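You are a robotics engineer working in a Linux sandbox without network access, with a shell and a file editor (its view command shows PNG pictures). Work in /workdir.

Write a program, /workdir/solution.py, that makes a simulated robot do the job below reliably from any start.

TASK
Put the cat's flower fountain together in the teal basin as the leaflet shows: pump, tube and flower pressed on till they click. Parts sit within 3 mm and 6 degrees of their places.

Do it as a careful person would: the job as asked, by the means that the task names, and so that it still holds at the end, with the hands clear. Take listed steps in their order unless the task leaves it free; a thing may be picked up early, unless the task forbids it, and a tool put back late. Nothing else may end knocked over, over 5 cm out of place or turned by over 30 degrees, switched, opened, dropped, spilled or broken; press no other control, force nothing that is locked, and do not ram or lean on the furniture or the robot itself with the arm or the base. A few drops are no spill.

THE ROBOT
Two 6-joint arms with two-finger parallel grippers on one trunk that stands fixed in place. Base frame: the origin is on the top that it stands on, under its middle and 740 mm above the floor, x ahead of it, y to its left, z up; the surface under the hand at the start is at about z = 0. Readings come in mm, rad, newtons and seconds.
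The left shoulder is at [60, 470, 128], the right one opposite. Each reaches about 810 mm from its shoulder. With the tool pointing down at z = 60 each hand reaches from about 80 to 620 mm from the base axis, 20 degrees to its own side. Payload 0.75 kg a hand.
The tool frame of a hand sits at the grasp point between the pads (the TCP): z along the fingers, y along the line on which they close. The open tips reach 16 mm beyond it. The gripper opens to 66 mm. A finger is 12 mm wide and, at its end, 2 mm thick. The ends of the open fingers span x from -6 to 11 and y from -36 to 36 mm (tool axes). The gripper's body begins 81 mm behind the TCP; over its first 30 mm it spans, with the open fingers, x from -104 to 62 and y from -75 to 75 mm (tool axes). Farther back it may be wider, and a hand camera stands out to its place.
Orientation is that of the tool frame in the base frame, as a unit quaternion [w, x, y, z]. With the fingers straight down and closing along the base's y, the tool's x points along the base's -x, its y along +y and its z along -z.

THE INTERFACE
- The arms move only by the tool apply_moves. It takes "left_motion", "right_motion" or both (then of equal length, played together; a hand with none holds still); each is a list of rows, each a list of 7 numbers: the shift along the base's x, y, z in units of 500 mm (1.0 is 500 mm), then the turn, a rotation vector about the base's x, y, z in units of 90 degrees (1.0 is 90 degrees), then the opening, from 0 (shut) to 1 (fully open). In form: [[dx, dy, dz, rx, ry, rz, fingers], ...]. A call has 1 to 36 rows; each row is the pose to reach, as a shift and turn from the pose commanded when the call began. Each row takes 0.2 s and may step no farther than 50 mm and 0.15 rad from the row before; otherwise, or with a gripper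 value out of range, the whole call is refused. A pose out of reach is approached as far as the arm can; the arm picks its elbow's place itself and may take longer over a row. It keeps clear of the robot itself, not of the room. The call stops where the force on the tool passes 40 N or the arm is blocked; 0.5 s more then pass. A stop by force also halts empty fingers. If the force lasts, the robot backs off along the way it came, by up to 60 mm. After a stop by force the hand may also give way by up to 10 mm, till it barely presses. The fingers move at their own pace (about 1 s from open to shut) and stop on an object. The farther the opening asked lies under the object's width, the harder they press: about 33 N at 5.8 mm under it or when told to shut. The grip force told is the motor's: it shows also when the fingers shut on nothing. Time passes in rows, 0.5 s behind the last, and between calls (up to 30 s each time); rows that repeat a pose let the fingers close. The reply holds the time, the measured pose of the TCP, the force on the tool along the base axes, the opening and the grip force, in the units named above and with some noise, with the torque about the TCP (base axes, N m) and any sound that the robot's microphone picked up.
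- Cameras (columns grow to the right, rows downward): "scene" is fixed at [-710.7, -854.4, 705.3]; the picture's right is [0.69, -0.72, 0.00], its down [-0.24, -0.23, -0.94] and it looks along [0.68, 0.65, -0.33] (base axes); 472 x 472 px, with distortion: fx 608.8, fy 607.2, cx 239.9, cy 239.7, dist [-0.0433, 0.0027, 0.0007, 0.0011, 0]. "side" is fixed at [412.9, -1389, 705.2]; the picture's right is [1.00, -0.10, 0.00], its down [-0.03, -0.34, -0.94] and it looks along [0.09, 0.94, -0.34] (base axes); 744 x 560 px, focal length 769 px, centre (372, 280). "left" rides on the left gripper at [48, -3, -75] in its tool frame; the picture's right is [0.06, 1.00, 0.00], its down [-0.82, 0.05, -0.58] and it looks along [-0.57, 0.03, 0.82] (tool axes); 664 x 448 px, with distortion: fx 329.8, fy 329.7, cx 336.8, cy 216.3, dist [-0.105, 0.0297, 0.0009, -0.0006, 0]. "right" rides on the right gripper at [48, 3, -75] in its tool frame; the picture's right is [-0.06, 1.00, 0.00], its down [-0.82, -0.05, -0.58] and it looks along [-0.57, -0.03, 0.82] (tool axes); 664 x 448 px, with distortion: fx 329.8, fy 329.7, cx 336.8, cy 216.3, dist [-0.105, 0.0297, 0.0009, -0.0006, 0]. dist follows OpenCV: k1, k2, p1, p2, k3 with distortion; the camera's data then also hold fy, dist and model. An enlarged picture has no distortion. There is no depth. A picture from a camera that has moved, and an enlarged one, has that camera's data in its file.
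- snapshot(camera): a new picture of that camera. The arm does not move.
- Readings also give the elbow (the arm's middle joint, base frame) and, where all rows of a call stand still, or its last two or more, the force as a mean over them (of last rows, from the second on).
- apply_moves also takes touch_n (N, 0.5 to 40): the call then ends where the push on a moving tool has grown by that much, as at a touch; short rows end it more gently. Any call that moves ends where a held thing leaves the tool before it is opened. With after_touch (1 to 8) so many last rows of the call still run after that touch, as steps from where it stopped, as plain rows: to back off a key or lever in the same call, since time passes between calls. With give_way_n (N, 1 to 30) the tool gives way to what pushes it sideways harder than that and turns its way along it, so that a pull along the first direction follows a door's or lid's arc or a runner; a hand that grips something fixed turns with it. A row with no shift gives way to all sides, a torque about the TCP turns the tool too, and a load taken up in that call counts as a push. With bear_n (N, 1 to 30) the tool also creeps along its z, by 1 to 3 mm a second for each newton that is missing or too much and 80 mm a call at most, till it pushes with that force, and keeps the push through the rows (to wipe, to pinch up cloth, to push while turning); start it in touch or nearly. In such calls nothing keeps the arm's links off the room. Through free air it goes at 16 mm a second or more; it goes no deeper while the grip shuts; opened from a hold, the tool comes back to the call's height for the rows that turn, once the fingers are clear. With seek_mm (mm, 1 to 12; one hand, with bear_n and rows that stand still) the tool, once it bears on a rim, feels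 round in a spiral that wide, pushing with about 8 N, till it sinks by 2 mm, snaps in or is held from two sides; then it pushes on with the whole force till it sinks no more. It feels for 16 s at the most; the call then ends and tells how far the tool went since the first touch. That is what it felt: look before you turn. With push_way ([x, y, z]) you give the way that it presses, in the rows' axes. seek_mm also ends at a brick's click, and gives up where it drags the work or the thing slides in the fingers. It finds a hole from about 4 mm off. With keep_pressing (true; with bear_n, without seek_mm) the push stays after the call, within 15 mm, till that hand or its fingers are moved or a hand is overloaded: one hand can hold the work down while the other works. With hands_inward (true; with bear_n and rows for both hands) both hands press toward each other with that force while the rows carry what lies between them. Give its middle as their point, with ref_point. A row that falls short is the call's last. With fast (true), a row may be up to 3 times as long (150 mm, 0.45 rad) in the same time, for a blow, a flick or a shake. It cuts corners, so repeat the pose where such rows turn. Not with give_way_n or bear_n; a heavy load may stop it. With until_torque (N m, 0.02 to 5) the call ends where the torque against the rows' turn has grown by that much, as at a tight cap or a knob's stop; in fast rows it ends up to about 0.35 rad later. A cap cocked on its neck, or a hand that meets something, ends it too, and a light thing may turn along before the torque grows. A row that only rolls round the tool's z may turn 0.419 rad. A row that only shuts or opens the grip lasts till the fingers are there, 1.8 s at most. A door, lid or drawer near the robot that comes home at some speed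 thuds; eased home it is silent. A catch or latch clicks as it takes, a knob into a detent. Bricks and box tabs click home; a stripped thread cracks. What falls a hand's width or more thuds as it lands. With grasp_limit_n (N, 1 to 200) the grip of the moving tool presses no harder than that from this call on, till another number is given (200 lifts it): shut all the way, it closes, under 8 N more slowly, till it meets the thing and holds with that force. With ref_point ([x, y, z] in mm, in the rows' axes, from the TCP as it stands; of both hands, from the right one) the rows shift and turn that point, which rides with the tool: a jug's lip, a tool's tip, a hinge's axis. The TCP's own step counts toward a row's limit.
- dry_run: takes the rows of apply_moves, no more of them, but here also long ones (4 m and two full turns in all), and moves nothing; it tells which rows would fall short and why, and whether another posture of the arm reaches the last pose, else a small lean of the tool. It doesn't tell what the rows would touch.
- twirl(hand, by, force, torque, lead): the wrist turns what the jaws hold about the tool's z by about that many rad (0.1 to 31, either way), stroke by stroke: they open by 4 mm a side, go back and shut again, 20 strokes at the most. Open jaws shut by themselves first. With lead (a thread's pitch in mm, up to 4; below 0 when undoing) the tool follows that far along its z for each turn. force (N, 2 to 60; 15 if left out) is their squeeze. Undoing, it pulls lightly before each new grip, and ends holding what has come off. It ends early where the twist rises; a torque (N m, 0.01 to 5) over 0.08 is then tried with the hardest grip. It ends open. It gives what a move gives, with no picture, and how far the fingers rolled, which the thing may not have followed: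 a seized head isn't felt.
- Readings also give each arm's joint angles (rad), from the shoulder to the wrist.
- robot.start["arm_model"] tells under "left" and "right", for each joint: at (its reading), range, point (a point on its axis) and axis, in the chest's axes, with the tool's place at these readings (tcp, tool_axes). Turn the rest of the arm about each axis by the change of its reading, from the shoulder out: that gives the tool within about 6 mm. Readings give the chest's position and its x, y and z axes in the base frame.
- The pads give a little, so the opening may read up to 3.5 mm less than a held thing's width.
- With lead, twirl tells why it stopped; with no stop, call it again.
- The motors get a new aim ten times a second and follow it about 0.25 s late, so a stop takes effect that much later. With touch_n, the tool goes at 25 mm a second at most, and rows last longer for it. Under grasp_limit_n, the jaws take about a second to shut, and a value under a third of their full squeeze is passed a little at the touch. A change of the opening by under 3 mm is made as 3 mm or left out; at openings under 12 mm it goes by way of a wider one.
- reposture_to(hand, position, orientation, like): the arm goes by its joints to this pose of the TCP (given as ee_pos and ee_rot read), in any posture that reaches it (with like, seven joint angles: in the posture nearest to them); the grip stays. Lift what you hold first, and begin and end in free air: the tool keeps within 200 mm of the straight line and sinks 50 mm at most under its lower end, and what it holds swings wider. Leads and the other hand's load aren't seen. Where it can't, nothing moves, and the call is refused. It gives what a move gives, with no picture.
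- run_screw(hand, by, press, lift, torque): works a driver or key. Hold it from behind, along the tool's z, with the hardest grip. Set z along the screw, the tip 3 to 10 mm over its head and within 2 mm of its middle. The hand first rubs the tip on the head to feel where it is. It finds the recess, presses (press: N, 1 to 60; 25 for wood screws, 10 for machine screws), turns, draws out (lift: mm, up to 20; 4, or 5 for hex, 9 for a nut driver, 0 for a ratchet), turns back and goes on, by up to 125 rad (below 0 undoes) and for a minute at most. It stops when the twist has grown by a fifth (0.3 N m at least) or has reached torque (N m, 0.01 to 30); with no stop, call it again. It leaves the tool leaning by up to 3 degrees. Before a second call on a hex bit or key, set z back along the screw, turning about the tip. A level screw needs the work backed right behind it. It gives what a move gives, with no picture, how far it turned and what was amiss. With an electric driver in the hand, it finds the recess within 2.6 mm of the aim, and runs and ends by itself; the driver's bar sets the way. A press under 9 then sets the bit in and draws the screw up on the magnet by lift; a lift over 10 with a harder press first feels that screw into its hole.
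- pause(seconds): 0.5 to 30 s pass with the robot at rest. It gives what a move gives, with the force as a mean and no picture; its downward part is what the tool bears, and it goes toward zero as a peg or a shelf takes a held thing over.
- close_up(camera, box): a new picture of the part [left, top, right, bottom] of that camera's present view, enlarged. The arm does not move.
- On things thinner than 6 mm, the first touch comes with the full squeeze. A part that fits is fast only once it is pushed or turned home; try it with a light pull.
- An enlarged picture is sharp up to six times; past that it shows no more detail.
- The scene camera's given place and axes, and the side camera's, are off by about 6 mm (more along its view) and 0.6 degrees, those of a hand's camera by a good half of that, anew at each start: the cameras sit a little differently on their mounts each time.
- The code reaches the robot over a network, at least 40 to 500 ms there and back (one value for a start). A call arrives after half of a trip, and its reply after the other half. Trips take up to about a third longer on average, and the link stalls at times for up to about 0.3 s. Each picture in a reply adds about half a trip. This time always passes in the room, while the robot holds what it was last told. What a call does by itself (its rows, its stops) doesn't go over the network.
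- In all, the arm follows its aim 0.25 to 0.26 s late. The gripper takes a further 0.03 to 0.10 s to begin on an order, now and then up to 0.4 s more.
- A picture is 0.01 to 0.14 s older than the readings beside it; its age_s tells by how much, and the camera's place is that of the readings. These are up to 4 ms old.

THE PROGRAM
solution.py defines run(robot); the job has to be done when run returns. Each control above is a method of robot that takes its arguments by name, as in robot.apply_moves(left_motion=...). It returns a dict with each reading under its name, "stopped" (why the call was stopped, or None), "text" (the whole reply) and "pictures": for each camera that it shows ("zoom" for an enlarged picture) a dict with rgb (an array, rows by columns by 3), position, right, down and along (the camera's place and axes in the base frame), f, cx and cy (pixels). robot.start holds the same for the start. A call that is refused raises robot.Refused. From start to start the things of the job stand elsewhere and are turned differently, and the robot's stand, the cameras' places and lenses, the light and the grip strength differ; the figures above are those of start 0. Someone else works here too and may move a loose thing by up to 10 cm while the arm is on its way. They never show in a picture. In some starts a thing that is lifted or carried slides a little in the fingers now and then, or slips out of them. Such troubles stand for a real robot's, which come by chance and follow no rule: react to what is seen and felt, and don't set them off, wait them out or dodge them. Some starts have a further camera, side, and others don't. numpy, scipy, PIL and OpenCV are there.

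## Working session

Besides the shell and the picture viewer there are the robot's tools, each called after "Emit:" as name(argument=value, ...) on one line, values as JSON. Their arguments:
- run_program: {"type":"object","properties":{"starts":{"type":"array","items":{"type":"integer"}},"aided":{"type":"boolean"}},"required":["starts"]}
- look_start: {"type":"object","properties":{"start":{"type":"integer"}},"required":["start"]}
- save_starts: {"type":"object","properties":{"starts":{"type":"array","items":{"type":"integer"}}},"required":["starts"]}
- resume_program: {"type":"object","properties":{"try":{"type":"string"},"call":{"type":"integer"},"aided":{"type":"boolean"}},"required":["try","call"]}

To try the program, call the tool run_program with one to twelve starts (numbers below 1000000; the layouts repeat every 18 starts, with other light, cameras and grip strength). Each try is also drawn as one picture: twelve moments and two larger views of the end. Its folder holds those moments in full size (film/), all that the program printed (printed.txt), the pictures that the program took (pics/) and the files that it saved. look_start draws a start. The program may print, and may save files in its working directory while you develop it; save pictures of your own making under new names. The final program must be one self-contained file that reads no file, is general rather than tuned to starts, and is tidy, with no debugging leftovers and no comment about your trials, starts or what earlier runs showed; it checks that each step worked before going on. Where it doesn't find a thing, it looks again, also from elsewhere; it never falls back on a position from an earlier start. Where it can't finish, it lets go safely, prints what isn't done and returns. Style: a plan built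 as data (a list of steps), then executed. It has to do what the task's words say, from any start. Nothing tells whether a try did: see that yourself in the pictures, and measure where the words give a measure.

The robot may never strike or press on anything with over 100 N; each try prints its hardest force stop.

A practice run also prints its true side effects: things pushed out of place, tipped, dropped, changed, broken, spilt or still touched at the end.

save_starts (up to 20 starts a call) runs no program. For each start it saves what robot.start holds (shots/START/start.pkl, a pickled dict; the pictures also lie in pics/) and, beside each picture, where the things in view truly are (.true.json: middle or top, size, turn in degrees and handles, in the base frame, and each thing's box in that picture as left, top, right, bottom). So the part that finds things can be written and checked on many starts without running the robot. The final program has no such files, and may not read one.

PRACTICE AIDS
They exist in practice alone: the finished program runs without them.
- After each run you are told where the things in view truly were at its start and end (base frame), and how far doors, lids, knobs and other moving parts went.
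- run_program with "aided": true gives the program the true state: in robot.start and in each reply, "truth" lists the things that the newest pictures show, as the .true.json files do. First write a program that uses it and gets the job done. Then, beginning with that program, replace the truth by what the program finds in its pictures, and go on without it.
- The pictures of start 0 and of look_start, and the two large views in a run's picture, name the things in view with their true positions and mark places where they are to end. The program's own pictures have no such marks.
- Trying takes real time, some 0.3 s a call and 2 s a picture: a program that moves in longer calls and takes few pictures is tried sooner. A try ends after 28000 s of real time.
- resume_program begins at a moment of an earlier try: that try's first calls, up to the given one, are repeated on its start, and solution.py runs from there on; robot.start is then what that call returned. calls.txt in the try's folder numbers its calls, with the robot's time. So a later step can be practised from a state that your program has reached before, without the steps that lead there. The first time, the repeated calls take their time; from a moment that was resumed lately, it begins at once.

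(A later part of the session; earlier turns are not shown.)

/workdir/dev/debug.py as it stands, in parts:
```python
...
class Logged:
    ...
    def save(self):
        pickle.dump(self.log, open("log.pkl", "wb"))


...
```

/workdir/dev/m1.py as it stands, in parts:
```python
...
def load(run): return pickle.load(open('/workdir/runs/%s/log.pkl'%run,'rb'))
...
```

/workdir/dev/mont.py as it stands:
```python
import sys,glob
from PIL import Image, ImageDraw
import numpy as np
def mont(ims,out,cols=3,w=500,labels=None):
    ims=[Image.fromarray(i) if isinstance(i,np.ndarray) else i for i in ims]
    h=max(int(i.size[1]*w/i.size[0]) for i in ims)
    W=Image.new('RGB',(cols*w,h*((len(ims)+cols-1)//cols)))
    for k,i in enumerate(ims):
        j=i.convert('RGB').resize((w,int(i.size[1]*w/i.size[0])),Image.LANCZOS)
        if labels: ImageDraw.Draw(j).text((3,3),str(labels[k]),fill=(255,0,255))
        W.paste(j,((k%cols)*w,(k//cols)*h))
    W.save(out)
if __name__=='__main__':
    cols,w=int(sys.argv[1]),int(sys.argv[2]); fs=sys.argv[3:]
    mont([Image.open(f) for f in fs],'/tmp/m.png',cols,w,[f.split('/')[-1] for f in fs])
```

```bash
cd /workdir; ls runs/041_start155/pics | grep -E "^(26[0-9]|25[89])_" ; python3 dev/mont.py 2 664 runs/041_start155/d114_see_flower.jpg runs/041_start155/d115_see_flower.jpg runs/041_start155/pics/263_right.png runs/041_start155/pics/268_right.png; sed -n 1,172p dev/p1_shapes.py
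```

```text
258_zoom.json
258_zoom.png
262_right.json
262_right.png
265_right.json
265_right.png
268_right.json
268_right.png


# ---------------------------------------------------------------- the parts' shapes

def circle(radius, z, x=0.0, y=0.0, lobes=0.0):
    """Points round a level circle; with lobes, round eight petals that deep."""
    a = np.linspace(0, 2 * np.pi, int(20 * radius) + 1)
    r = radius - lobes * (1 - np.abs(np.cos(4 * a)))
    return np.c_[x + r * np.cos(a), y + r * np.sin(a), np.full(len(a), z)]


def line(a, b):
    return np.linspace(a, b, int(3 * np.linalg.norm(np.subtract(a, b))) + 2)


class Shape:
    """A turned part and the edges that show on it.

    section: its outline as (radius, height); circles: its edges round the axis, as rows of
    close points; walls: (radius, bottom, top) of its cylinders; marks: its other edges;
    repeat: how often these look the same in a full turn.
    """

    def __init__(self, section, circles, walls, marks=(), repeat=0):
        self.section = np.array(section, float)
        self.curves, self.walls, self.repeat = [*circles, *marks], walls, repeat
        self.plain = Shape(section, circles, walls) if marks else self
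        self.radius, self.height = self.section.max(axis=0)
        rim = np.vstack([line(a, b) for a, b in zip(section, section[1:])])
        self.skyline = np.array([(r, rim[np.abs(rim[:, 0] - r) < 1, 1].max())
                                 for r in np.linspace(rim[:, 0].min(), self.radius, 40)])

    def edges(self, eye, gap):
        """Points on the edges seen from the eye (own axes) and their tangents."""
        points, tangents = [np.zeros((0, 3))], [np.zeros((0, 3))]
        for curve in self.curves:
            stride = int(np.clip(gap * 3, 1, max(len(curve) // 6, 1)))
            pick = np.arange(stride // 2, len(curve) - 1, stride)
            points.append(curve[pick])
            tangents.append(unit(curve[pick + 1] - curve[np.maximum(pick - 1, 0)]))
        for r, z0, z1 in self.walls:
            away = np.hypot(eye[0], eye[1])
            n = max(2, int((z1 - z0) / gap * away / np.linalg.norm(eye))) if away > 1.2 * r else 0
            z = z0 + (np.arange(n) + 0.5) * (z1 - z0) / max(n, 1)
            for side in (-1, 1):
                a = np.arctan2(eye[1], eye[0]) + side * np.arccos(min(1, r / max(away, 1e-6)))
                points.append(np.c_[np.full(n, r * np.cos(a)), np.full(n, r * np.sin(a)), z])
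                tangents.append(np.tile(Z, (n, 1)))
        points, tangents = np.vstack(points), np.vstack(tangents)
        free = ~self.hides(points, eye, 2.5)
        return points[free], tangents[free]

    def hides(self, points, eye, skin=0.5):
        """Whether the part stands between each point and the eye (own axes)."""
        ray = eye - points
        reach = np.linalg.norm(ray, axis=1)
        ray = ray / reach[:, None]
        dd = ray[:, 0] ** 2 + ray[:, 1] ** 2
        pd = points[:, 0] * ray[:, 0] + points[:, 1] * ray[:, 1]
        pp = points[:, 0] ** 2 + points[:, 1] ** 2
        hit = np.zeros(len(points), bool)
        with np.errstate(divide="ignore", invalid="ignore"):
            for (r0, z0), (r1, z1) in zip(self.section, self.section[1:]):
                if z0 == z1:
                    t = (z0 - points[:, 2]) / ray[:, 2]
                    rr = pp + 2 * pd * t + dd * t * t
                    hit |= (t > 0.2 * skin) & (t < reach) & ((rr - r0 * r0) * (rr - r1 * r1) <= 0)
                    continue
                slope = (r1 - r0) / (z1 - z0)
                u, v = r0 + slope * (points[:, 2] - z0), slope * ray[:, 2]
                a, b, c = dd - v * v, pd - u * v, pp - u * u
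                root = np.sqrt(b * b - a * c)
                for t in ((-b - root) / a, (-b + root) / a):
                    z = points[:, 2] + t * ray[:, 2]
                    hit |= (t > 0.2 * skin) & (t < reach) & ((z - z0) * (z - z1) <= 0)
        return hit

    def gap(self, points):
        """How near the points (own axes) come to the part as they are lowered from above."""
        beside = np.hypot(points[:, 0], points[:, 1])[:, None] - self.skyline[:, 0]
        return np.hypot(beside, np.maximum(points[:, 2:] - self.skyline[:, 1], 0)).min()


class Squashed:
    """A soft part as it looks when it is pressed to a share of its width along its own y."""

    def __init__(self, shape, share):
        self.shape, self.scale = shape, np.array([1, share, 1])

    def edges(self, eye, gap):
        return [part * self.scale for part in self.shape.edges(eye / self.scale, gap)]

    def hides(self, points, eye):
        return self.shape.hides(points / self.scale, eye / self.scale)


RING = 43.0   # how far the dish's two pod rings lie from its middle
SHAPES = {
    "basin": Shape(
        [(0, 0), (79.75, 0), (79.75, 60.5), (78.25, 62), (75.25, 62), (73.75, 60.5), (73.75, 8), (22.6, 8),
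         (22.6, 15), (20.7, 15), (19.5, 13.8), (19.5, 8), (0, 8)],
        [circle(79.7, 1.2), circle(79.75, 60.5), circle(78.25, 62), circle(75.25, 62), circle(73.75, 60.5),
         circle(73.75, 8), circle(22.6, 15), circle(20.7, 15), circle(19.5, 13.8), circle(19.5, 8)],
        [(79.75, 0, 60.5)]),
    "pump": Shape(
        [(0, 0), (18.2, 0), (19, 0.8), (19, 28.5), (17.5, 30), (5, 30), (5, 42.5), (3.5, 44), (0, 44)],
        [circle(19, 0.8), circle(19, 28.5), circle(17.5, 30), circle(5, 42.5), circle(3.5, 44)],
        [(19, 0.8, 28.5), (5, 30, 42.5)]),
    "collar": Shape(
        [(21.2, 0), (28, 0), (28, 21.5), (27.5, 22), (21.2, 22), (19.7, 20.5), (19.7, 1.2), (21.2, 0)],
        [circle(28, 0.4), circle(27.8, 21.8), circle(21.2, 22), circle(19.7, 20.5), circle(19.7, 1.2)],
        [(28, 0, 21.5)]),
    "tube": Shape(
        [(6.4, 0), (8.1, 0), (8.5, 0.4), (8.5, 67), (7.5, 68), (6.4, 68), (5.4, 67), (5.2, 1.2), (6.4, 0)],
        [circle(5.2, 1.2), circle(6.4, 0), circle(8.1, 0), circle(8.5, 0.4),
         circle(8.5, 67), circle(7.5, 68), circle(6.4, 68), circle(5.4, 67)],
        [(8.5, 0.4, 67)]),
    "dish": Shape(
        [(9.2, 0), (72, 0), (72, 16.4), (79.8, 16.4), (79.8, 18.8), (69.1, 18.8), (69.1, 3.3), (14, 3.3),
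         (14, 20.1), (9.2, 20.1), (9.2, 0)],
        [circle(79.8, 18.8), circle(79.8, 16.4), circle(69.1, 18.8), circle(69.1, 3.3), circle(72, 0.6),
         circle(14, 3.3), circle(14, 20.1), circle(9.2, 20.1)],
        [(14, 3.3, 20.1), (72, 0.6, 16.4)],
        [circle(r, z, x) for x in (-RING, RING) for r, z in ((20.65, 6.4), (23.25, 7.3))], repeat=2),
    "ring": Shape([(20.65, 0), (23.25, 0), (23.25, 4), (21.6, 4), (20.65, 3.1), (20.65, 0)], [], []),
    "pod": Shape(
        [(0, 0), (19, 0), (20, 1), (20, 13), (19, 14), (0, 14)],
        [circle(20, 1), circle(20.1, 4), circle(20.1, 10), circle(20, 13), circle(19, 14)],
        [(20, 1, 13)]),
    "disc": Shape(
        [(9.2, 0), (79.8, 0), (79.8, 3.4), (78.6, 3.4), (78.6, 6), (15, 6), (15, 26), (9.2, 26), (9.2, 0)],
        [circle(79.8, 0.05), circle(79.8, 3.4), circle(78.6, 6), circle(15, 6), circle(15, 26), circle(9.2, 26)],
        [(15, 6, 26)],
        [circle(2.55, 6.1, 61.95 * np.cos(a), 61.95 * np.sin(a)) for a in np.arange(24) * np.pi / 12], repeat=24),
    "flower": Shape(
        [(8.7, 0), (13, 0), (13, 15.7), (25, 15.7), (23, 17.8), (11, 17.8), (11, 27.8), (7, 32), (0, 32)],
        [circle(11, 17.8), circle(11, 27.8), circle(7.05, 32)],
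        [(11, 17.8, 27.8)],
        [circle(29.3, 15.8, lobes=6.3), circle(28.3, 17.9, lobes=6.05)], repeat=8),
}

PEDESTAL = Shape([(0, 0), (100, 0), (100, 18), (55, 18), (55, 220), (0, 220)], [], [])   # an arm's, with its shoulder
TIP = np.array([2.5, 0.0, 16.0])   # the middle between the fingertips, in tool axes


class Fingers:
    """The two fingers as the hand's own camera sees them, at a given opening."""

    def __init__(self, width):
        outer, top, under = np.array([(7.4, 1.9, 16), (7.4, 0, 16), (-2.5, 0, 16)])
        back, belly = np.array([(0.198, 0.443, -1), (-0.359, 0.101, -1)])
        lines = [line(outer + back, outer + 36 * back), line(top - X, under + X),
                 line(under + 2 * belly, under + 40 * belly)]
        knuckle, root = outer + 40 * back, under + 75 * belly
        corners = [under, top, outer, knuckle, knuckle + (3, 20, 0), knuckle + (3, 90, 0), root + 110 * Y, root]
        border = np.vstack([np.linspace(a, b, 12) for a, b in zip(corners, corners[1:] + corners[:1])])
        sides = [np.array([1, side, 1]) for side in (-1, 1)]
        self.curves = [(c + Y * width / 2) * side for side in sides for c in lines]
        self.borders = [(border + Y * width / 2) * side for side in sides]

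    def edges(self, eye, gap):
        picks = [c[::2] for c in self.curves]
        return np.vstack(picks), np.vstack([np.tile(unit(c[1] - c[0]), (len(c), 1)) for c in picks])

    def cover(self, view, tool):
        """Mark the part of the picture that the fingers fill."""
        margin = int(4 + 2.0 * view.scale(tool.p))
        for border in self.borders:
            polygon = [np.clip(view.project(tool.at(border)), -20000, 20000).astype(np.int32)]
            cv2.fillPoly(view.covered, polygon, 1)
            cv2.polylines(view.covered, polygon, True, 1, margin)
Traceback (most recent call last):
  File "/workdir/dev/mont.py", line 15, in <module>
    mont([Image.open(f) for f in fs],'/tmp/m.png',cols,w,[f.split('/')[-1] for f in fs])
          ~~~~~~~~~~^^^
FileNotFoundError: [Errno 2] No such file or directory: 'runs/041_start155/pics/263_right.png'
```

View /tmp/m.png

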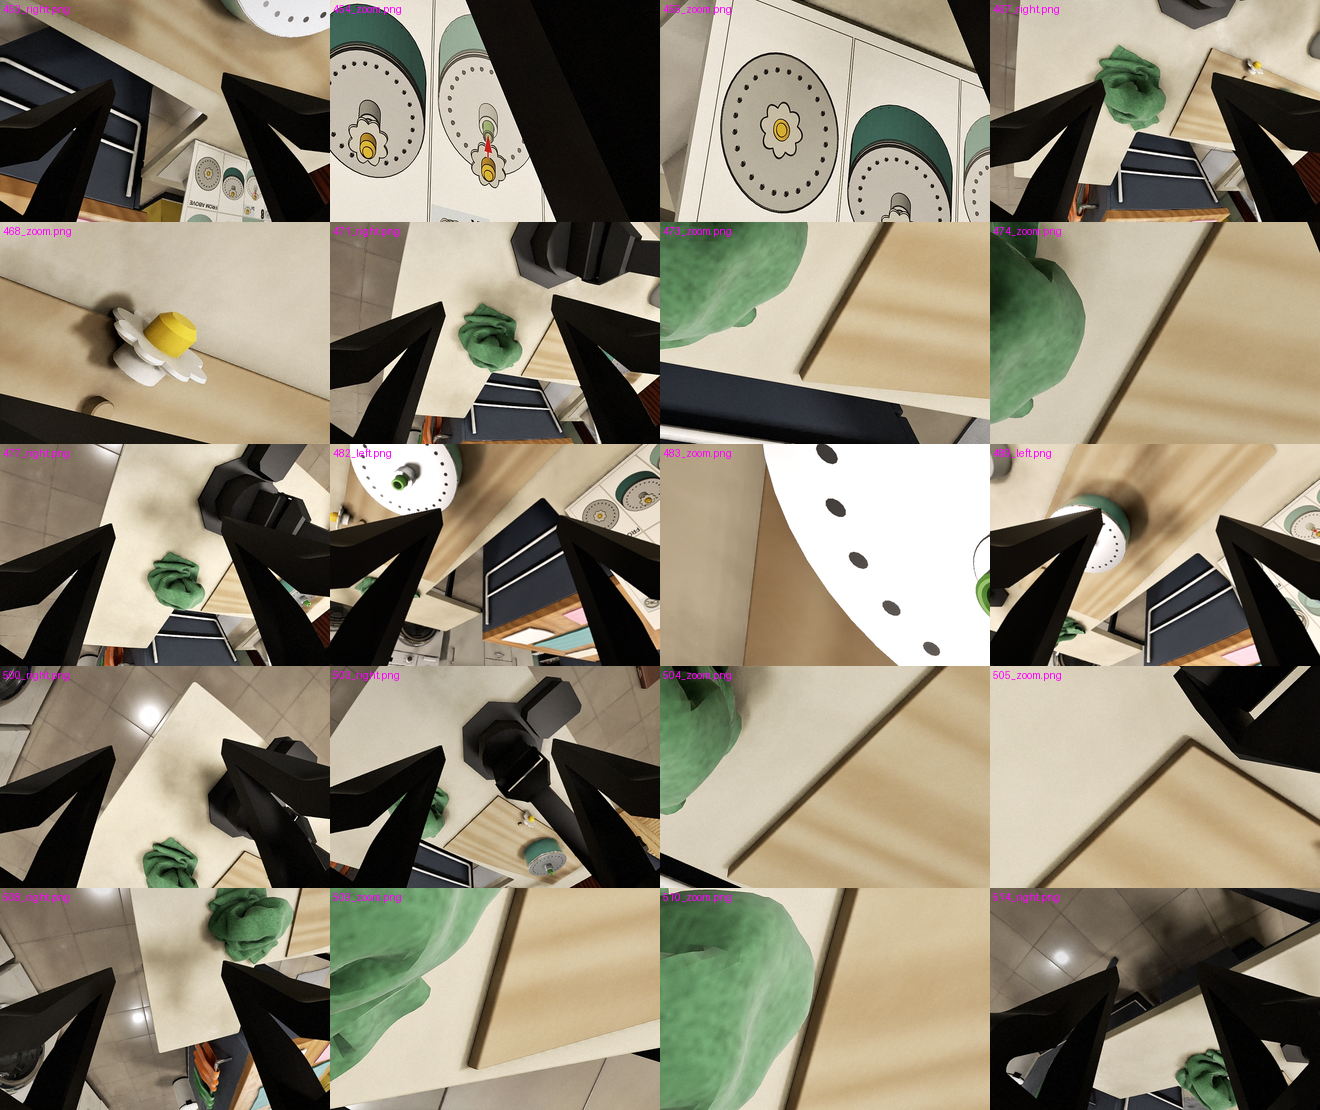

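```bash
cd /workdir; ls runs/041_start155/pics | tail -150 | grep png | tr '\n' ' ' | cut -c1-600; echo; python3 dev/mont.py 2 664 runs/041_start155/d114_see_flower.jpg runs/041_start155/d115_see_flower.jpg runs/041_start155/pics/262_right.png runs/041_start155/pics/265_right.png; sed -n 1,221p dev/p3_arm.py
```

```text
200_zoom.png 207_right.png 210_right.png 213_right.png 218_right.png 220_right.png 223_right.png 226_right.png 228_right.png 233_right.png 234_zoom.png 238_right.png 240_right.png 242_right.png 248_right.png 250_right.png 252_right.png 257_right.png 258_zoom.png 262_right.png 265_right.png 268_right.png 272_left.png 276_left.png 277_zoom.png 279_left.png 280_zoom.png 285_left.png 286_zoom.png 291_left.png 292_zoom.png 299_right.png 302_right.png 304_right.png 309_right.png 317_right.png 322_left.png 328_right.png 331_right.png 334_right.png 339_left.png 342_left.png 346_left.png 351_right.png 



# ---------------------------------------------------------------- one arm

JOINTS = [0, 1, 3, 4, 5, 6]   # the entries of the joint readings that are real joints
STIFFNESS = np.array([250.0, 250.0, 300.0, 65.0, 65.0, 65.0])   # of the joints, N m per rad
RUN_UP = np.array([0.02, 0.04, 0.035])   # a turn of the first three joints that takes up their slack
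WIDEST = 66.0


def heading(v):
    return np.arctan2(v[1], v[0])


def facing(yaw, lean=0.0):
    """Tool axes with the camera looking along the yaw and the fingers leaning that way."""
    return turn(Z * yaw) @ turn(-Y * np.radians(lean)) @ DOWN


def between(a, b, stride):
    """Poses from a (left out) to b, in steps of at most stride mm."""
    spin = rotvec(b.R @ a.R.T)
    count = int(max(np.linalg.norm(b.p - a.p) / stride, np.linalg.norm(spin) / 0.12)) + 1
    return [Pose(a.p + (b.p - a.p) * k / count, turn(spin * k / count) @ a.R) for k in range(1, count + 1)]


class Link:
    """The robot, with its newest readings and whether a click has been heard."""

    def __init__(self, robot):
        self.robot, self.start = robot, robot.start
        self.readings = dict(robot.start)
        self.clicked = False

    def call(self, control, **arguments):
        reply = getattr(self.robot, control)(**arguments)
        self.clicked |= any(sound in str(reply.get("heard")) for sound in ("snap", "click"))
        if control == "apply_moves":
            self.readings = reply
        return reply


class Arm:
    """An arm with its hand and camera.

    Its poses are the tool's places as read, with the axes set true by what the camera saw.
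    """

    def __init__(self, link, side):
        self.link, self.side = link, side
        self.model = link.start["arm_model"][side]
        self.shoulder = np.add(self.model["point"][1], link.start["chest position"])
        self.skew = np.eye(3)   # the turn from the read axes to the true ones, in the arm's plane
        self.aim = self.read()
        self.opening = WIDEST
        self.tint = np.zeros(2)   # the hues that the board has in this camera
        self.mount = self.listed_mount = self.aim.inv() * camera_pose(link.start["pictures"][side])
        self.mount_score = 0.5
        self.calibrate(link.start["pictures"][side])

    def calibrate(self, pic):
        """Find where the camera truly sits from how it sees the fingers, unless that is well known."""
        if self.mount_score < 0.92:
            loose = np.array([5, 3.5, 6, 0.2, 0.2, 0.2])
            fit = locate(View(pic, self.listed_mount), Fingers(self.width), ORIGIN, loose)
            say("mount", fit.score, fit.pose.p)  #D
            if fit.score > self.mount_score:
                self.mount, self.mount_score = fit.pose.inv() * self.listed_mount, fit.score

    def reading(self, name):
        return np.array(self.link.readings[f"{self.side}_{name}"], float)

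    def read(self):
        w, x, y, z = self.reading("ee_rot")
        return Pose(self.reading("ee_pos"), Rotation.from_quat([x, y, z, w]).as_matrix())

    def plane(self, point):
        """Axes that point away from the shoulder, across the arm and up."""
        return turn(Z * heading(point - self.shoulder))

    def true(self, pose):
        plane = self.plane(pose.p)
        return Pose(pose.p, plane @ self.skew @ plane.T @ pose.R)

    def raw(self, pose):
        plane = self.plane(pose.p)
        return Pose(pose.p, plane @ self.skew.T @ plane.T @ pose.R)

    def correct(self, by):
        """Turn the axes that are taken for true."""
        plane = self.plane(self.tool.p)
        self.skew = plane.T @ by @ plane @ self.skew

    @property
    def tool(self):
        return self.true(self.read())

    @property
    def width(self):
        return float(self.reading("width"))

    def stretch(self, pose):
        """The distance from the shoulder to the wrist with the tool at that pose."""
        wrist = np.linalg.norm(np.subtract(self.model["tcp"], self.model["point"][5]))
        return np.linalg.norm(pose.at(-wrist * Z) - self.shoulder)

    def jacobian(self):
        """The tool's shift (mm) and turn for each joint's turn, as the arm stands."""
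        link, joints = Pose(np.zeros(3), np.eye(3)), []
        for i in JOINTS:
            point, axis = np.array(self.model["point"][i]), unit(np.array(self.model["axis"][i]))
            joints.append((link.at(point), link.R @ axis))
            spin = turn(axis * (self.reading("joint angles")[i] - self.model["at"][i]))
            link = link * Pose(point - spin @ point, spin)
        tcp = link.at(self.model["tcp"])
        return np.array([np.r_[np.cross(axis, tcp - point), axis] for point, axis in joints]).T

    def play(self, poses, **options):
        """Command a row for each pose (read axes). Returns why the arm stopped, or None."""
        for first in range(0, len(poses), 36):
            batch = poses[first:first + 36]
            rows = [np.r_[(pose.p - self.aim.p) / 500, rotvec(pose.R @ self.aim.R.T) * 2 / np.pi,
                          self.opening / WIDEST].tolist() for pose in batch]
            stopped = self.link.call("apply_moves", **{self.side + "_motion": rows}, **options)["stopped"]
            if stopped:
                self.aim = self.read()
                return stopped
            self.aim = batch[-1]
        return None

    def move(self, *goals, stride=30.0, **options):
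        """Go through the goals in straight lines."""
        poses = [self.aim]
        for goal in goals:
            poses += between(poses[-1], self.raw(goal), stride)
        return self.play(poses[1:], **options)

    def settle(self, goal, within=0.8, tries=4):
        """Come to rest at the goal.

        The joints stick, so each try takes the same run-up from above and makes up for the last miss.
        """
        goal = self.raw(goal)
        start = goal.shifted(-np.linalg.solve(np.linalg.inv(self.jacobian())[:3, :3], RUN_UP))
        for gain in [1.0] + [0.7] * (tries - 1):
            if self.play(between(self.aim, start, 25) + [start] + between(start, goal, 7)):
                return False
            rest = self.read()
            askew = np.degrees(np.linalg.norm(rotvec(rest.R @ goal.R.T))) > 0.8
            self.aim = Pose(goal.p + gain * (rest.p - goal.p), rest.R if askew else goal.R)
            miss = rest.p - goal.p
            if np.hypot(*miss[:2]) < within and abs(miss[2]) < 2 * within and not askew:
                return True
        return False

    def grip(self, opening):
        """Send the fingers to an opening and wait till they are at rest."""
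        self.opening = float(np.clip(opening, 0, WIDEST))
        for _ in range(3):
            if not self.play([self.aim] * 6):
                break

    def view(self, pic):
        """The picture with its camera set true and the fingers marked."""
        tool = self.true(camera_pose(pic) * self.listed_mount.inv())
        view = View(pic, tool * self.mount)
        view.tool, view.tint = tool, self.tint
        Fingers(self.width).cover(view, tool)
        return view

    def look(self):
        pic = self.link.call("snapshot", camera=self.side)["pictures"][self.side]
        if self.opening == WIDEST:
            self.calibrate(pic)
        return self.view(pic)

    def zoom(self, view, *things):
        """An enlarged picture of things that the view shows, given as (shape, pose)."""
        pixels = view.project(np.vstack([pose.at(circle(shape.radius + 8, z))
                                         for shape, pose in things for z in (-4, shape.height + 4)]))
        low, high = np.maximum(pixels.min(axis=0), 0), np.minimum(pixels.max(axis=0), view.size)
        half = np.clip(((high - low) / view.size).max(), 1 / 6, 1) * view.size / 2
        middle = np.clip((low + high) / 2, half, view.size - half)
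        box = np.rint(np.r_[middle - half, middle + half]).astype(int).tolist()
        close = self.view(self.link.call("close_up", camera=self.side, box=box)["pictures"]["zoom"])
        close.blockers = view.blockers
        return close

    def level(self, view, pose):
        """Take the pose's axis for upright, in the view too. Returns the pose as it then lies."""
        before = view.tool
        self.correct(swing(pose.axis, Z))
        view.tool = Pose(before.p, swing(pose.axis, Z) @ before.R)
        view.camera = view.tool * self.mount
        return view.tool * before.inv() * pose

    def give(self):
        """How the hand yields to each newton that pushes it up: its shift and its turn."""
        jacobian = self.jacobian()
        return jacobian @ (jacobian[2] / 1000 / STIFFNESS)

    def shift(self, by, **options):
        return self.move(self.true(self.aim).shifted(by), **options)

    def press(self, most):
        """Press straight down, ever harder, till a click is heard, the hand sinks or the force is reached.

        The aim is led the way the hand would yield, so that the hand itself stays as it is.
        """
        base, give, height = self.aim, self.give(), self.tool.p[2]

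        def pushing(force):
            return Pose(base.p - give[:3] * force, turn(-give[3:] * force) @ base.R)

        for force in range(4, most + 1, 4):
            if self.play([pushing(force - 2), pushing(force)]):
                return
            say("press", force, "sunk %.1f" % (height - self.tool.p[2]), self.reading("contact_force"))  #D
            if self.link.clicked or height - self.tool.p[2] > 7:
                break
        self.play([pushing(force / 2), base])
```

View /tmp/m.png

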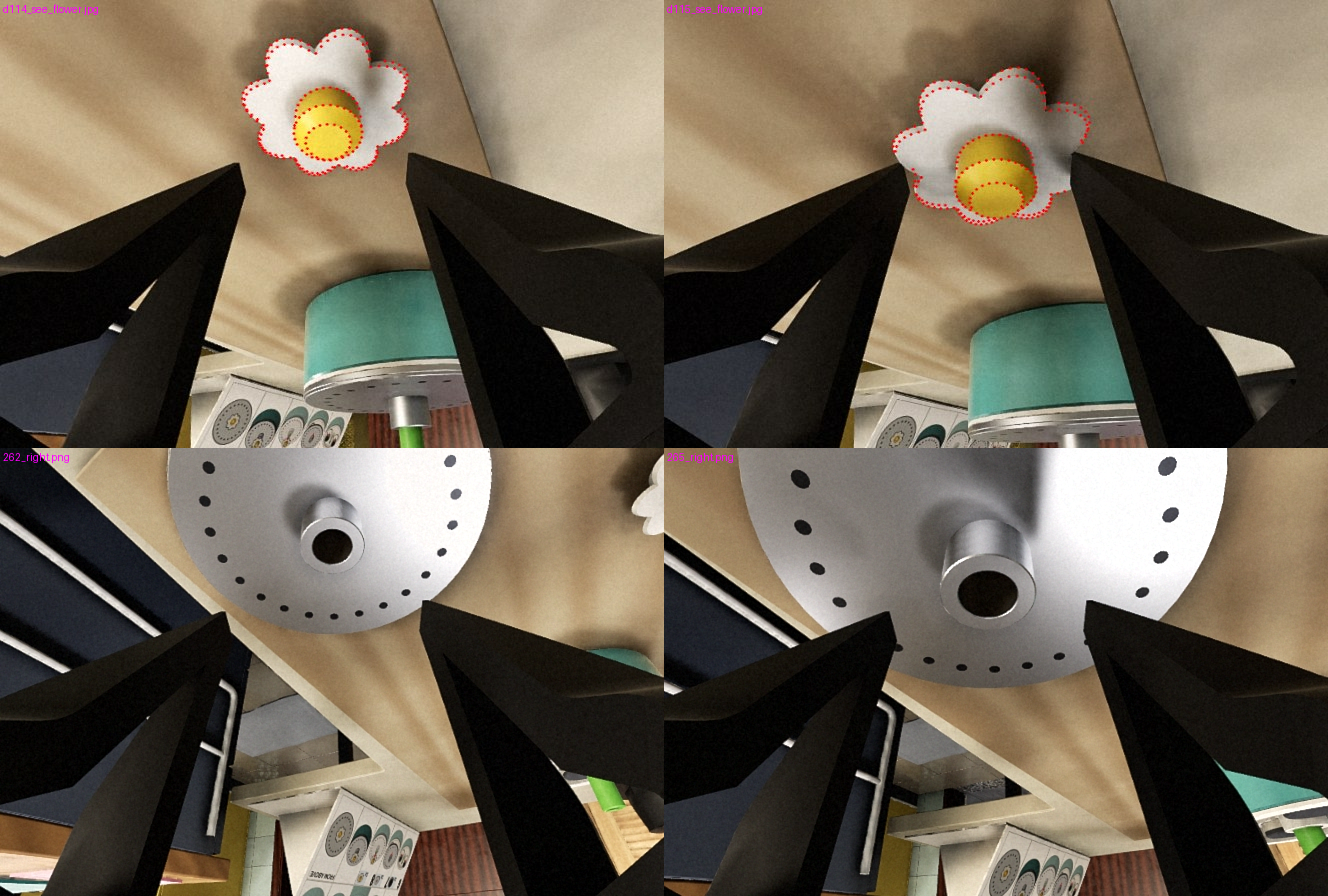

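```bash
cd /workdir; grep -n -E "^ *(26[0-9]|27[0-5])[ .:]" runs/041_start155/calls.txt | cut -c1-200; ls runs/041_start155/pics/*.png | sed 's/.*\///' | tail -22 | tr '\n' ' '; python3 dev/mont.py 2 664 runs/041_start155/pics/3{28,31,34}_right.png runs/041_start155/pics/317_right.png; cat dev/debug.py | head -120
```

```text
260:260 421.3 s apply_moves
261:261 421.6 s snapshot
262:262 423.7 s apply_moves
263:263 423.9 s snapshot
264:264 426.5 s apply_moves
265:265 427.8 s apply_moves
266:266 429.8 s apply_moves
267:267 432.4 s apply_moves
268:268 432.6 s snapshot
269:269 434.8 s apply_moves
270:270 436.9 s apply_moves
271:271 439.1 s apply_moves
272:272 441.1 s apply_moves
273:273 442.8 s apply_moves
274:274 443.8 s apply_moves
275:275 444.0 s snapshot
385_left.png 388_left.png 393_right.png 399_left.png 405_right.png 408_right.png 412_right.png 417_left.png 420_left.png 424_left.png 429_right.png 432_right.png 436_right.png 439_right.png 442_right.png 446_right.png 451_left.png 454_left.png 458_left.png 461_left.png 464_left.png 468_left.png 

# ---- dev only
import pickle, time, os
np.set_printoptions(suppress=True, linewidth=200, precision=1, floatmode="fixed")
_G = {"n": 0, "robot": None}


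class Logged:
    def __init__(self, robot):
        self.robot, self.start, self.log, self.Refused = robot, robot.start, [], robot.Refused
        self.log.append(("start", {}, robot.start))
        self.truth = robot.start.get("truth")

    def __getattr__(self, name):
        def call(**kw):
            reply = getattr(self.robot, name)(**kw)
            self.log.append((name, kw, reply))
            if reply.get("truth"): self.truth = reply["truth"]
            for k in reply:
                if "sound" in k or "heard" in k: say("SOUND", k, reply[k])
            if reply.get("stopped"): say("STOPPED", reply["stopped"])
            return reply
        return call

    def save(self):
        pickle.dump(self.log, open("log.pkl", "wb"))


def watch(robot):
    _G["robot"] = Logged(robot)
    return _G["robot"]


def say(*a):
    with open("log.txt", "a") as f:
        print("%3d" % (len(_G["robot"].log) - 1), *a, file=f)


def rel_truth(kind):
    T = _G["robot"].truth
    if not T: return ""
    b = [t for t in T if "basin" in t["name"]]
    return [(np.subtract(t["centre"], b[0]["centre"] if b else 0).tolist(), t["foot_top_z"], t.get("tilt")) for t in T if kind in t["name"] and "leaflet" not in t["name"] and "board" not in t["name"]]


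def dbg(tag, view, items, fit, guess, extra=""):
    _G["n"] += 1
    say("  [%d] %s score %.2f seen %.0f moved %s turned %s" % (_G["n"], tag, fit.score, fit.seen, fit.pose.p - guess.p, np.degrees(rotvec(fit.pose.R @ guess.R.T))), extra)
    im = np.ascontiguousarray(view.rgb).copy()
    for shape, pose in items:
        for u, v in view.outline(shape, pose, gap=7)[1]:
            cv2.circle(im, (int(u * 8), int(v * 8)), 6, (255, 0, 0), -1, cv2.LINE_AA, 3)
    cv2.imwrite("d%03d_%s.jpg" % (_G["n"], tag.replace(" ", "_")), im[:, :, ::-1], [cv2.IMWRITE_JPEG_QUALITY, 88])


def report(arm, goal, tag):
    say(tag, (arm.tool.p - goal.p) @ arm.plane(goal.p), "tilt", np.degrees(rotvec(arm.tool.R @ goal.R.T)) @ arm.plane(goal.p), "F", arm.reading("contact_force") @ arm.plane(goal.p), "w", arm.width)


DEV_SHORT = False
MISCHIEF = {}   # layout's basin (x, y) -> {kind: action}


def mischief(job, step, goal):
    """Dev only: rehearse a trouble on the way to the basin."""
    T = _G["robot"].start.get("truth") or []
    b = [t["centre"] for t in T if "basin" in t["name"]]
    todo = next((v for k, v in MISCHIEF.items() if b and np.hypot(b[0][0] - k[0], b[0][1] - k[1]) < 1.5), {})
    what = todo.pop(step.kind, None)
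    if what is None: return
    arm = job.arm
    say("MISCHIEF", step.kind, what)
    if isinstance(what, tuple):   # the basin is believed to be elsewhere
        for a in job.arms: job.basin[a] = job.basin[a].shifted(np.array([*what, 0.0]))
        raise_ = goal.shifted(np.array([*what, 0.0]))
        goal.p[:] = raise_.p
        return
    hold = arm.opening
    if what < 0:   # during the lift, at that share of the height
        arm.shift(Z * (goal.p[2] + 15 - arm.tool.p[2]) * -what, stride=15)
    else:
        arm.shift(Z * (goal.p[2] + 15 - arm.tool.p[2]), stride=15)
        path = between(arm.aim, arm.raw(goal), 30)
        n = max(int(round(what * len(path))), 1)
        arm.play(path[:n])
        if what >= 1: arm.settle(job.gauge(step, 10).shifted(Z * (step.entry + 15)), tries=1)
    arm.grip(min(step.hold[1] + 5, WIDEST))
    arm.grip(hold)
    arm.look()
    raise Trouble("rehearsed drop")
```

View /tmp/m.png

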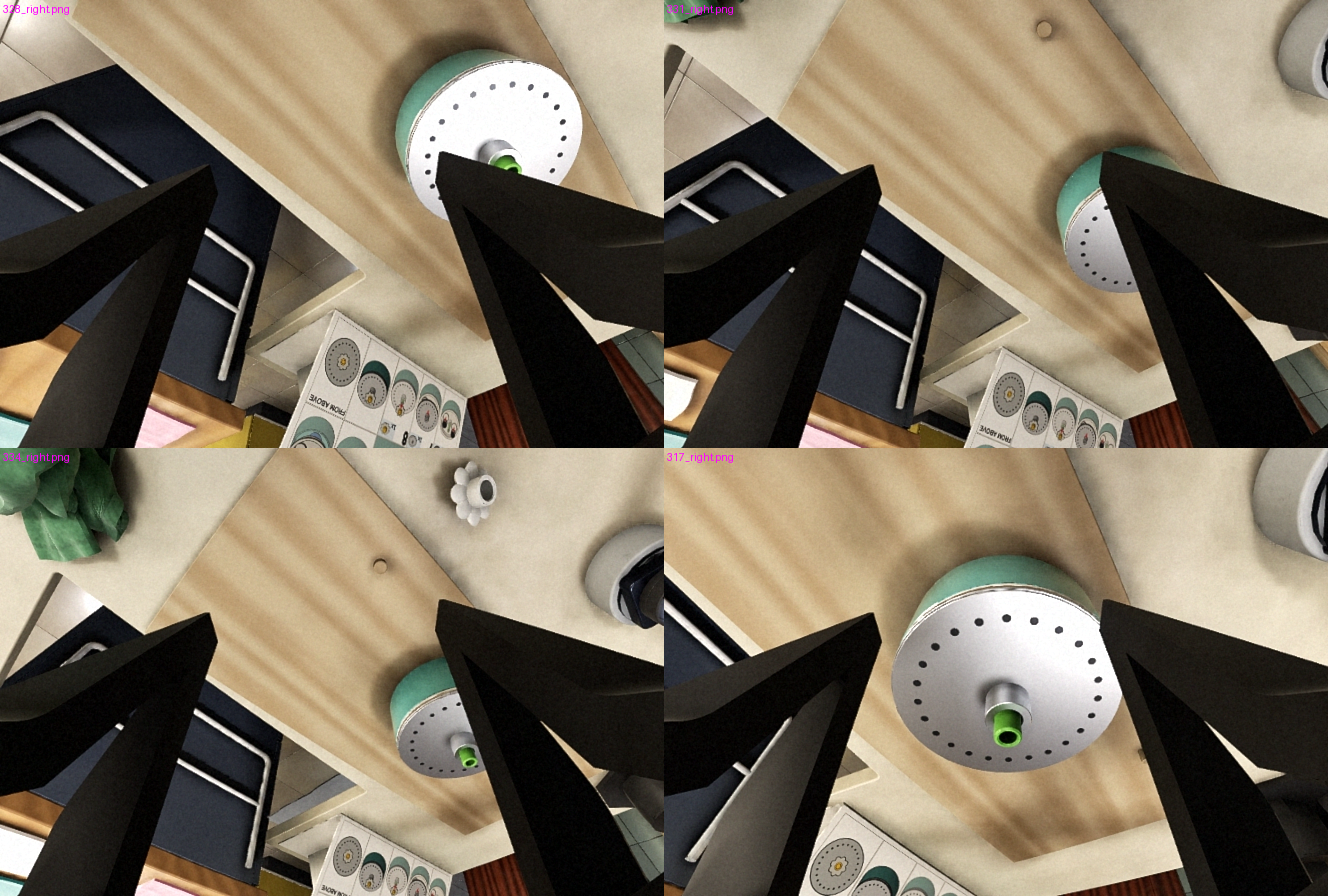

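```bash
cd /workdir; cat > /tmp/x.py <<'E'
import pickle, numpy as np
from PIL import Image
L=pickle.load(open('runs/041_start155/log.pkl','rb'))
for i in (263,268):
    p=L[i][2]['pictures']['right']['rgb']
    Image.fromarray(np.asarray(p,np.uint8)).crop((170,30,500,260)).resize((990,690),Image.LANCZOS).save(f'/tmp/g{i}.png')
    print([t for t in L[i][2]['truth'] if 'flower' in t['name']])
E
python3 /tmp/x.py; python3 dev/mont.py 2 760 /tmp/g263.png /tmp/g268.png
grep -h -B3 -A0 "gripped" runs/0{18,20,21,36,38,41}_start*/log.txt | grep -A3 "see flower" | grep -E "down|gripped" | paste - - | cut -c1-100
```

```text
[{'name': 'flower spout', 'centre': [215.0, -194.0, 24.0], 'size': [54.0, 54.0, 32.0], 'yaw': -86.0, 'tilt': 2, 'foot_top_z': [7.0, 42.0]}, {'name': 'flower fountain board', 'centre': [307.0, 24.0, 12.0], 'size': [716.0, 300.0, 24.0], 'yaw': -86.0, 'tilt': 0, 'foot_top_z': [0.0, 24.0]}, {'name': 'flower fountain leaflet', 'centre': [662.0, 357.0, 133.0], 'size': [420.0, 193.0, 265.0], 'yaw': -89.0, 'tilt': 0, 'foot_top_z': [0.0, 265.0]}]
[{'name': 'flower spout', 'centre': [210.0, -189.0, 32.0], 'size': [54.0, 54.0, 32.0], 'yaw': -78.0, 'tilt': 5, 'foot_top_z': [13.0, 51.0]}, {'name': 'flower fountain board', 'centre': [307.0, 24.0, 12.0], 'size': [716.0, 300.0, 24.0], 'yaw': -86.0, 'tilt': 0, 'foot_top_z': [0.0, 24.0]}, {'name': 'flower fountain leaflet', 'centre': [662.0, 357.0, 133.0], 'size': [420.0, 193.0, 265.0], 'yaw': -89.0, 'tilt': 0, 'foot_top_z': [0.0, 265.0]}]
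289 down [-0.0 -1.2  0.3]	290 gripped 20.5 27.9
270 down [ 1.6 -0.7 -0.0]	271 gripped 20.5 32.9
250 down [ 0.4 -0.8  0.6]	251 gripped 20.6 33.2
259 down [2.1 0.5 0.4]	260 gripped 20.4 28.9
274 down [ 0.8 -0.6  1.6]	275 gripped 20.5 32.3
249 down [0.2 1.1 0.1]	250 gripped 20.5 33.7
266 down [-0.4  0.2  0.1]	267 gripped 20.2 27.8
274 down [-0.7 -0.3  0.4]	275 gripped 20.6 33.1
256 down [ 0.1  1.0 -0.3]	257 gripped 20.5 32.3
283 down [1.0 0.2 0.5]	284 gripped 20.7 25.1
287 down [-1.2 -1.4  0.2]	288 gripped 20.6 32.5
249 down [-0.1  1.2 -0.1]	250 gripped 20.6 29.8
285 down [ 2.3 -0.3  0.5]	286 gripped 20.4 32.1
291 down [-0.4 -1.2  1.3]	292 gripped 20.4 29.6
312 down [ 0.1 -0.4  0.6]	313 gripped 20.4 32.7
286 down [ 0.2  0.9 -0.1]	287 gripped 20.2 33.1
321 down [0.7 0.9 0.6]	322 gripped 20.5 33.2
258 down [ 0.7 -0.4  1.1]	259 gripped 20.6 29.2
244 down [-0.5  0.2  0.7]	245 gripped 20.6 33.3
311 down [ 0.6 -0.6 -0.5]	312 gripped 20.4 29.8
250 down [1.4 0.8 0.2]	251 gripped 20.6 27.1
262 down [1.3 2.5 0.4]	263 gripped 20.6 27.8
247 down [ 0.8 -1.3  0.7]	248 gripped 20.5 25.9
288 down [0.2 1.5 0.2]	289 gripped 20.5 27.9
279 down [-0.2  0.2  0.3]	280 gripped 20.4 25.8
326 down [0.5 2.1 0.7]	327 gripped 20.5 33.1
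259 down [-1.1  1.1  0.8]	260 gripped 20.5 24.7
294 down [0.8 0.9 0.5]	295 gripped 20.6 28.7
316 down [1.4 0.2 0.5]	317 gripped 20.6 27.5
271 down [0.6 1.6 0.5]	272 gripped 20.5 32.8
291 down [ 0.0 -0.7  0.4]	292 gripped 20.1 33.2
414 down [ 0.5  1.2 -0.0]	415 gripped 20.3 33.3
264 down [-0.0  1.3  0.4]	265 gripped 20.4 33.1
340 down [ 0.0 -2.9 -0.1]	341 gripped 20.5 33.0
272 down [ 0.3 -0.6  0.2]	273 gripped 20.5 33.1
255 down [0.7 1.4 0.7]	256 gripped 20.5 33.0
284 down [-0.4 -0.7  1.0]	285 gripped 20.4 31.1
314 down [1.6 2.6 1.8]	315 gripped 20.7 26.4
261 down [-0.3  1.1  0.8]	262 gripped 20.5 22.8
341 down [-0.0 -0.6  0.3]	342 gripped 20.2 31.9
276 down [-0.2  1.4  0.2]	277 gripped 20.5 32.6
252 down [-0.2 -0.7  0.5]	253 gripped 20.5 30.8
271 down [1.6 1.3 0.4]	272 gripped 20.5 26.0
247 down [0.8 1.0 0.6]	248 gripped 20.5 30.1
394 down [-0.2 -0.8 -0.1]	395 gripped 20.5 32.7
254 down [-0.1  1.4  0.6]	255 gripped 20.5 32.8
435 down [-0.2  0.9 -0.3]	436 gripped 20.5 30.2
469 down [-0.4  0.9 -0.2]	470 gripped 20.5 29.5
314 down [ 0.6 -0.9 -0.0]	315 gripped 20.4 33.2
263 down [ 0.0 -1.8 -0.0]	264 gripped 37.0 26.9
```

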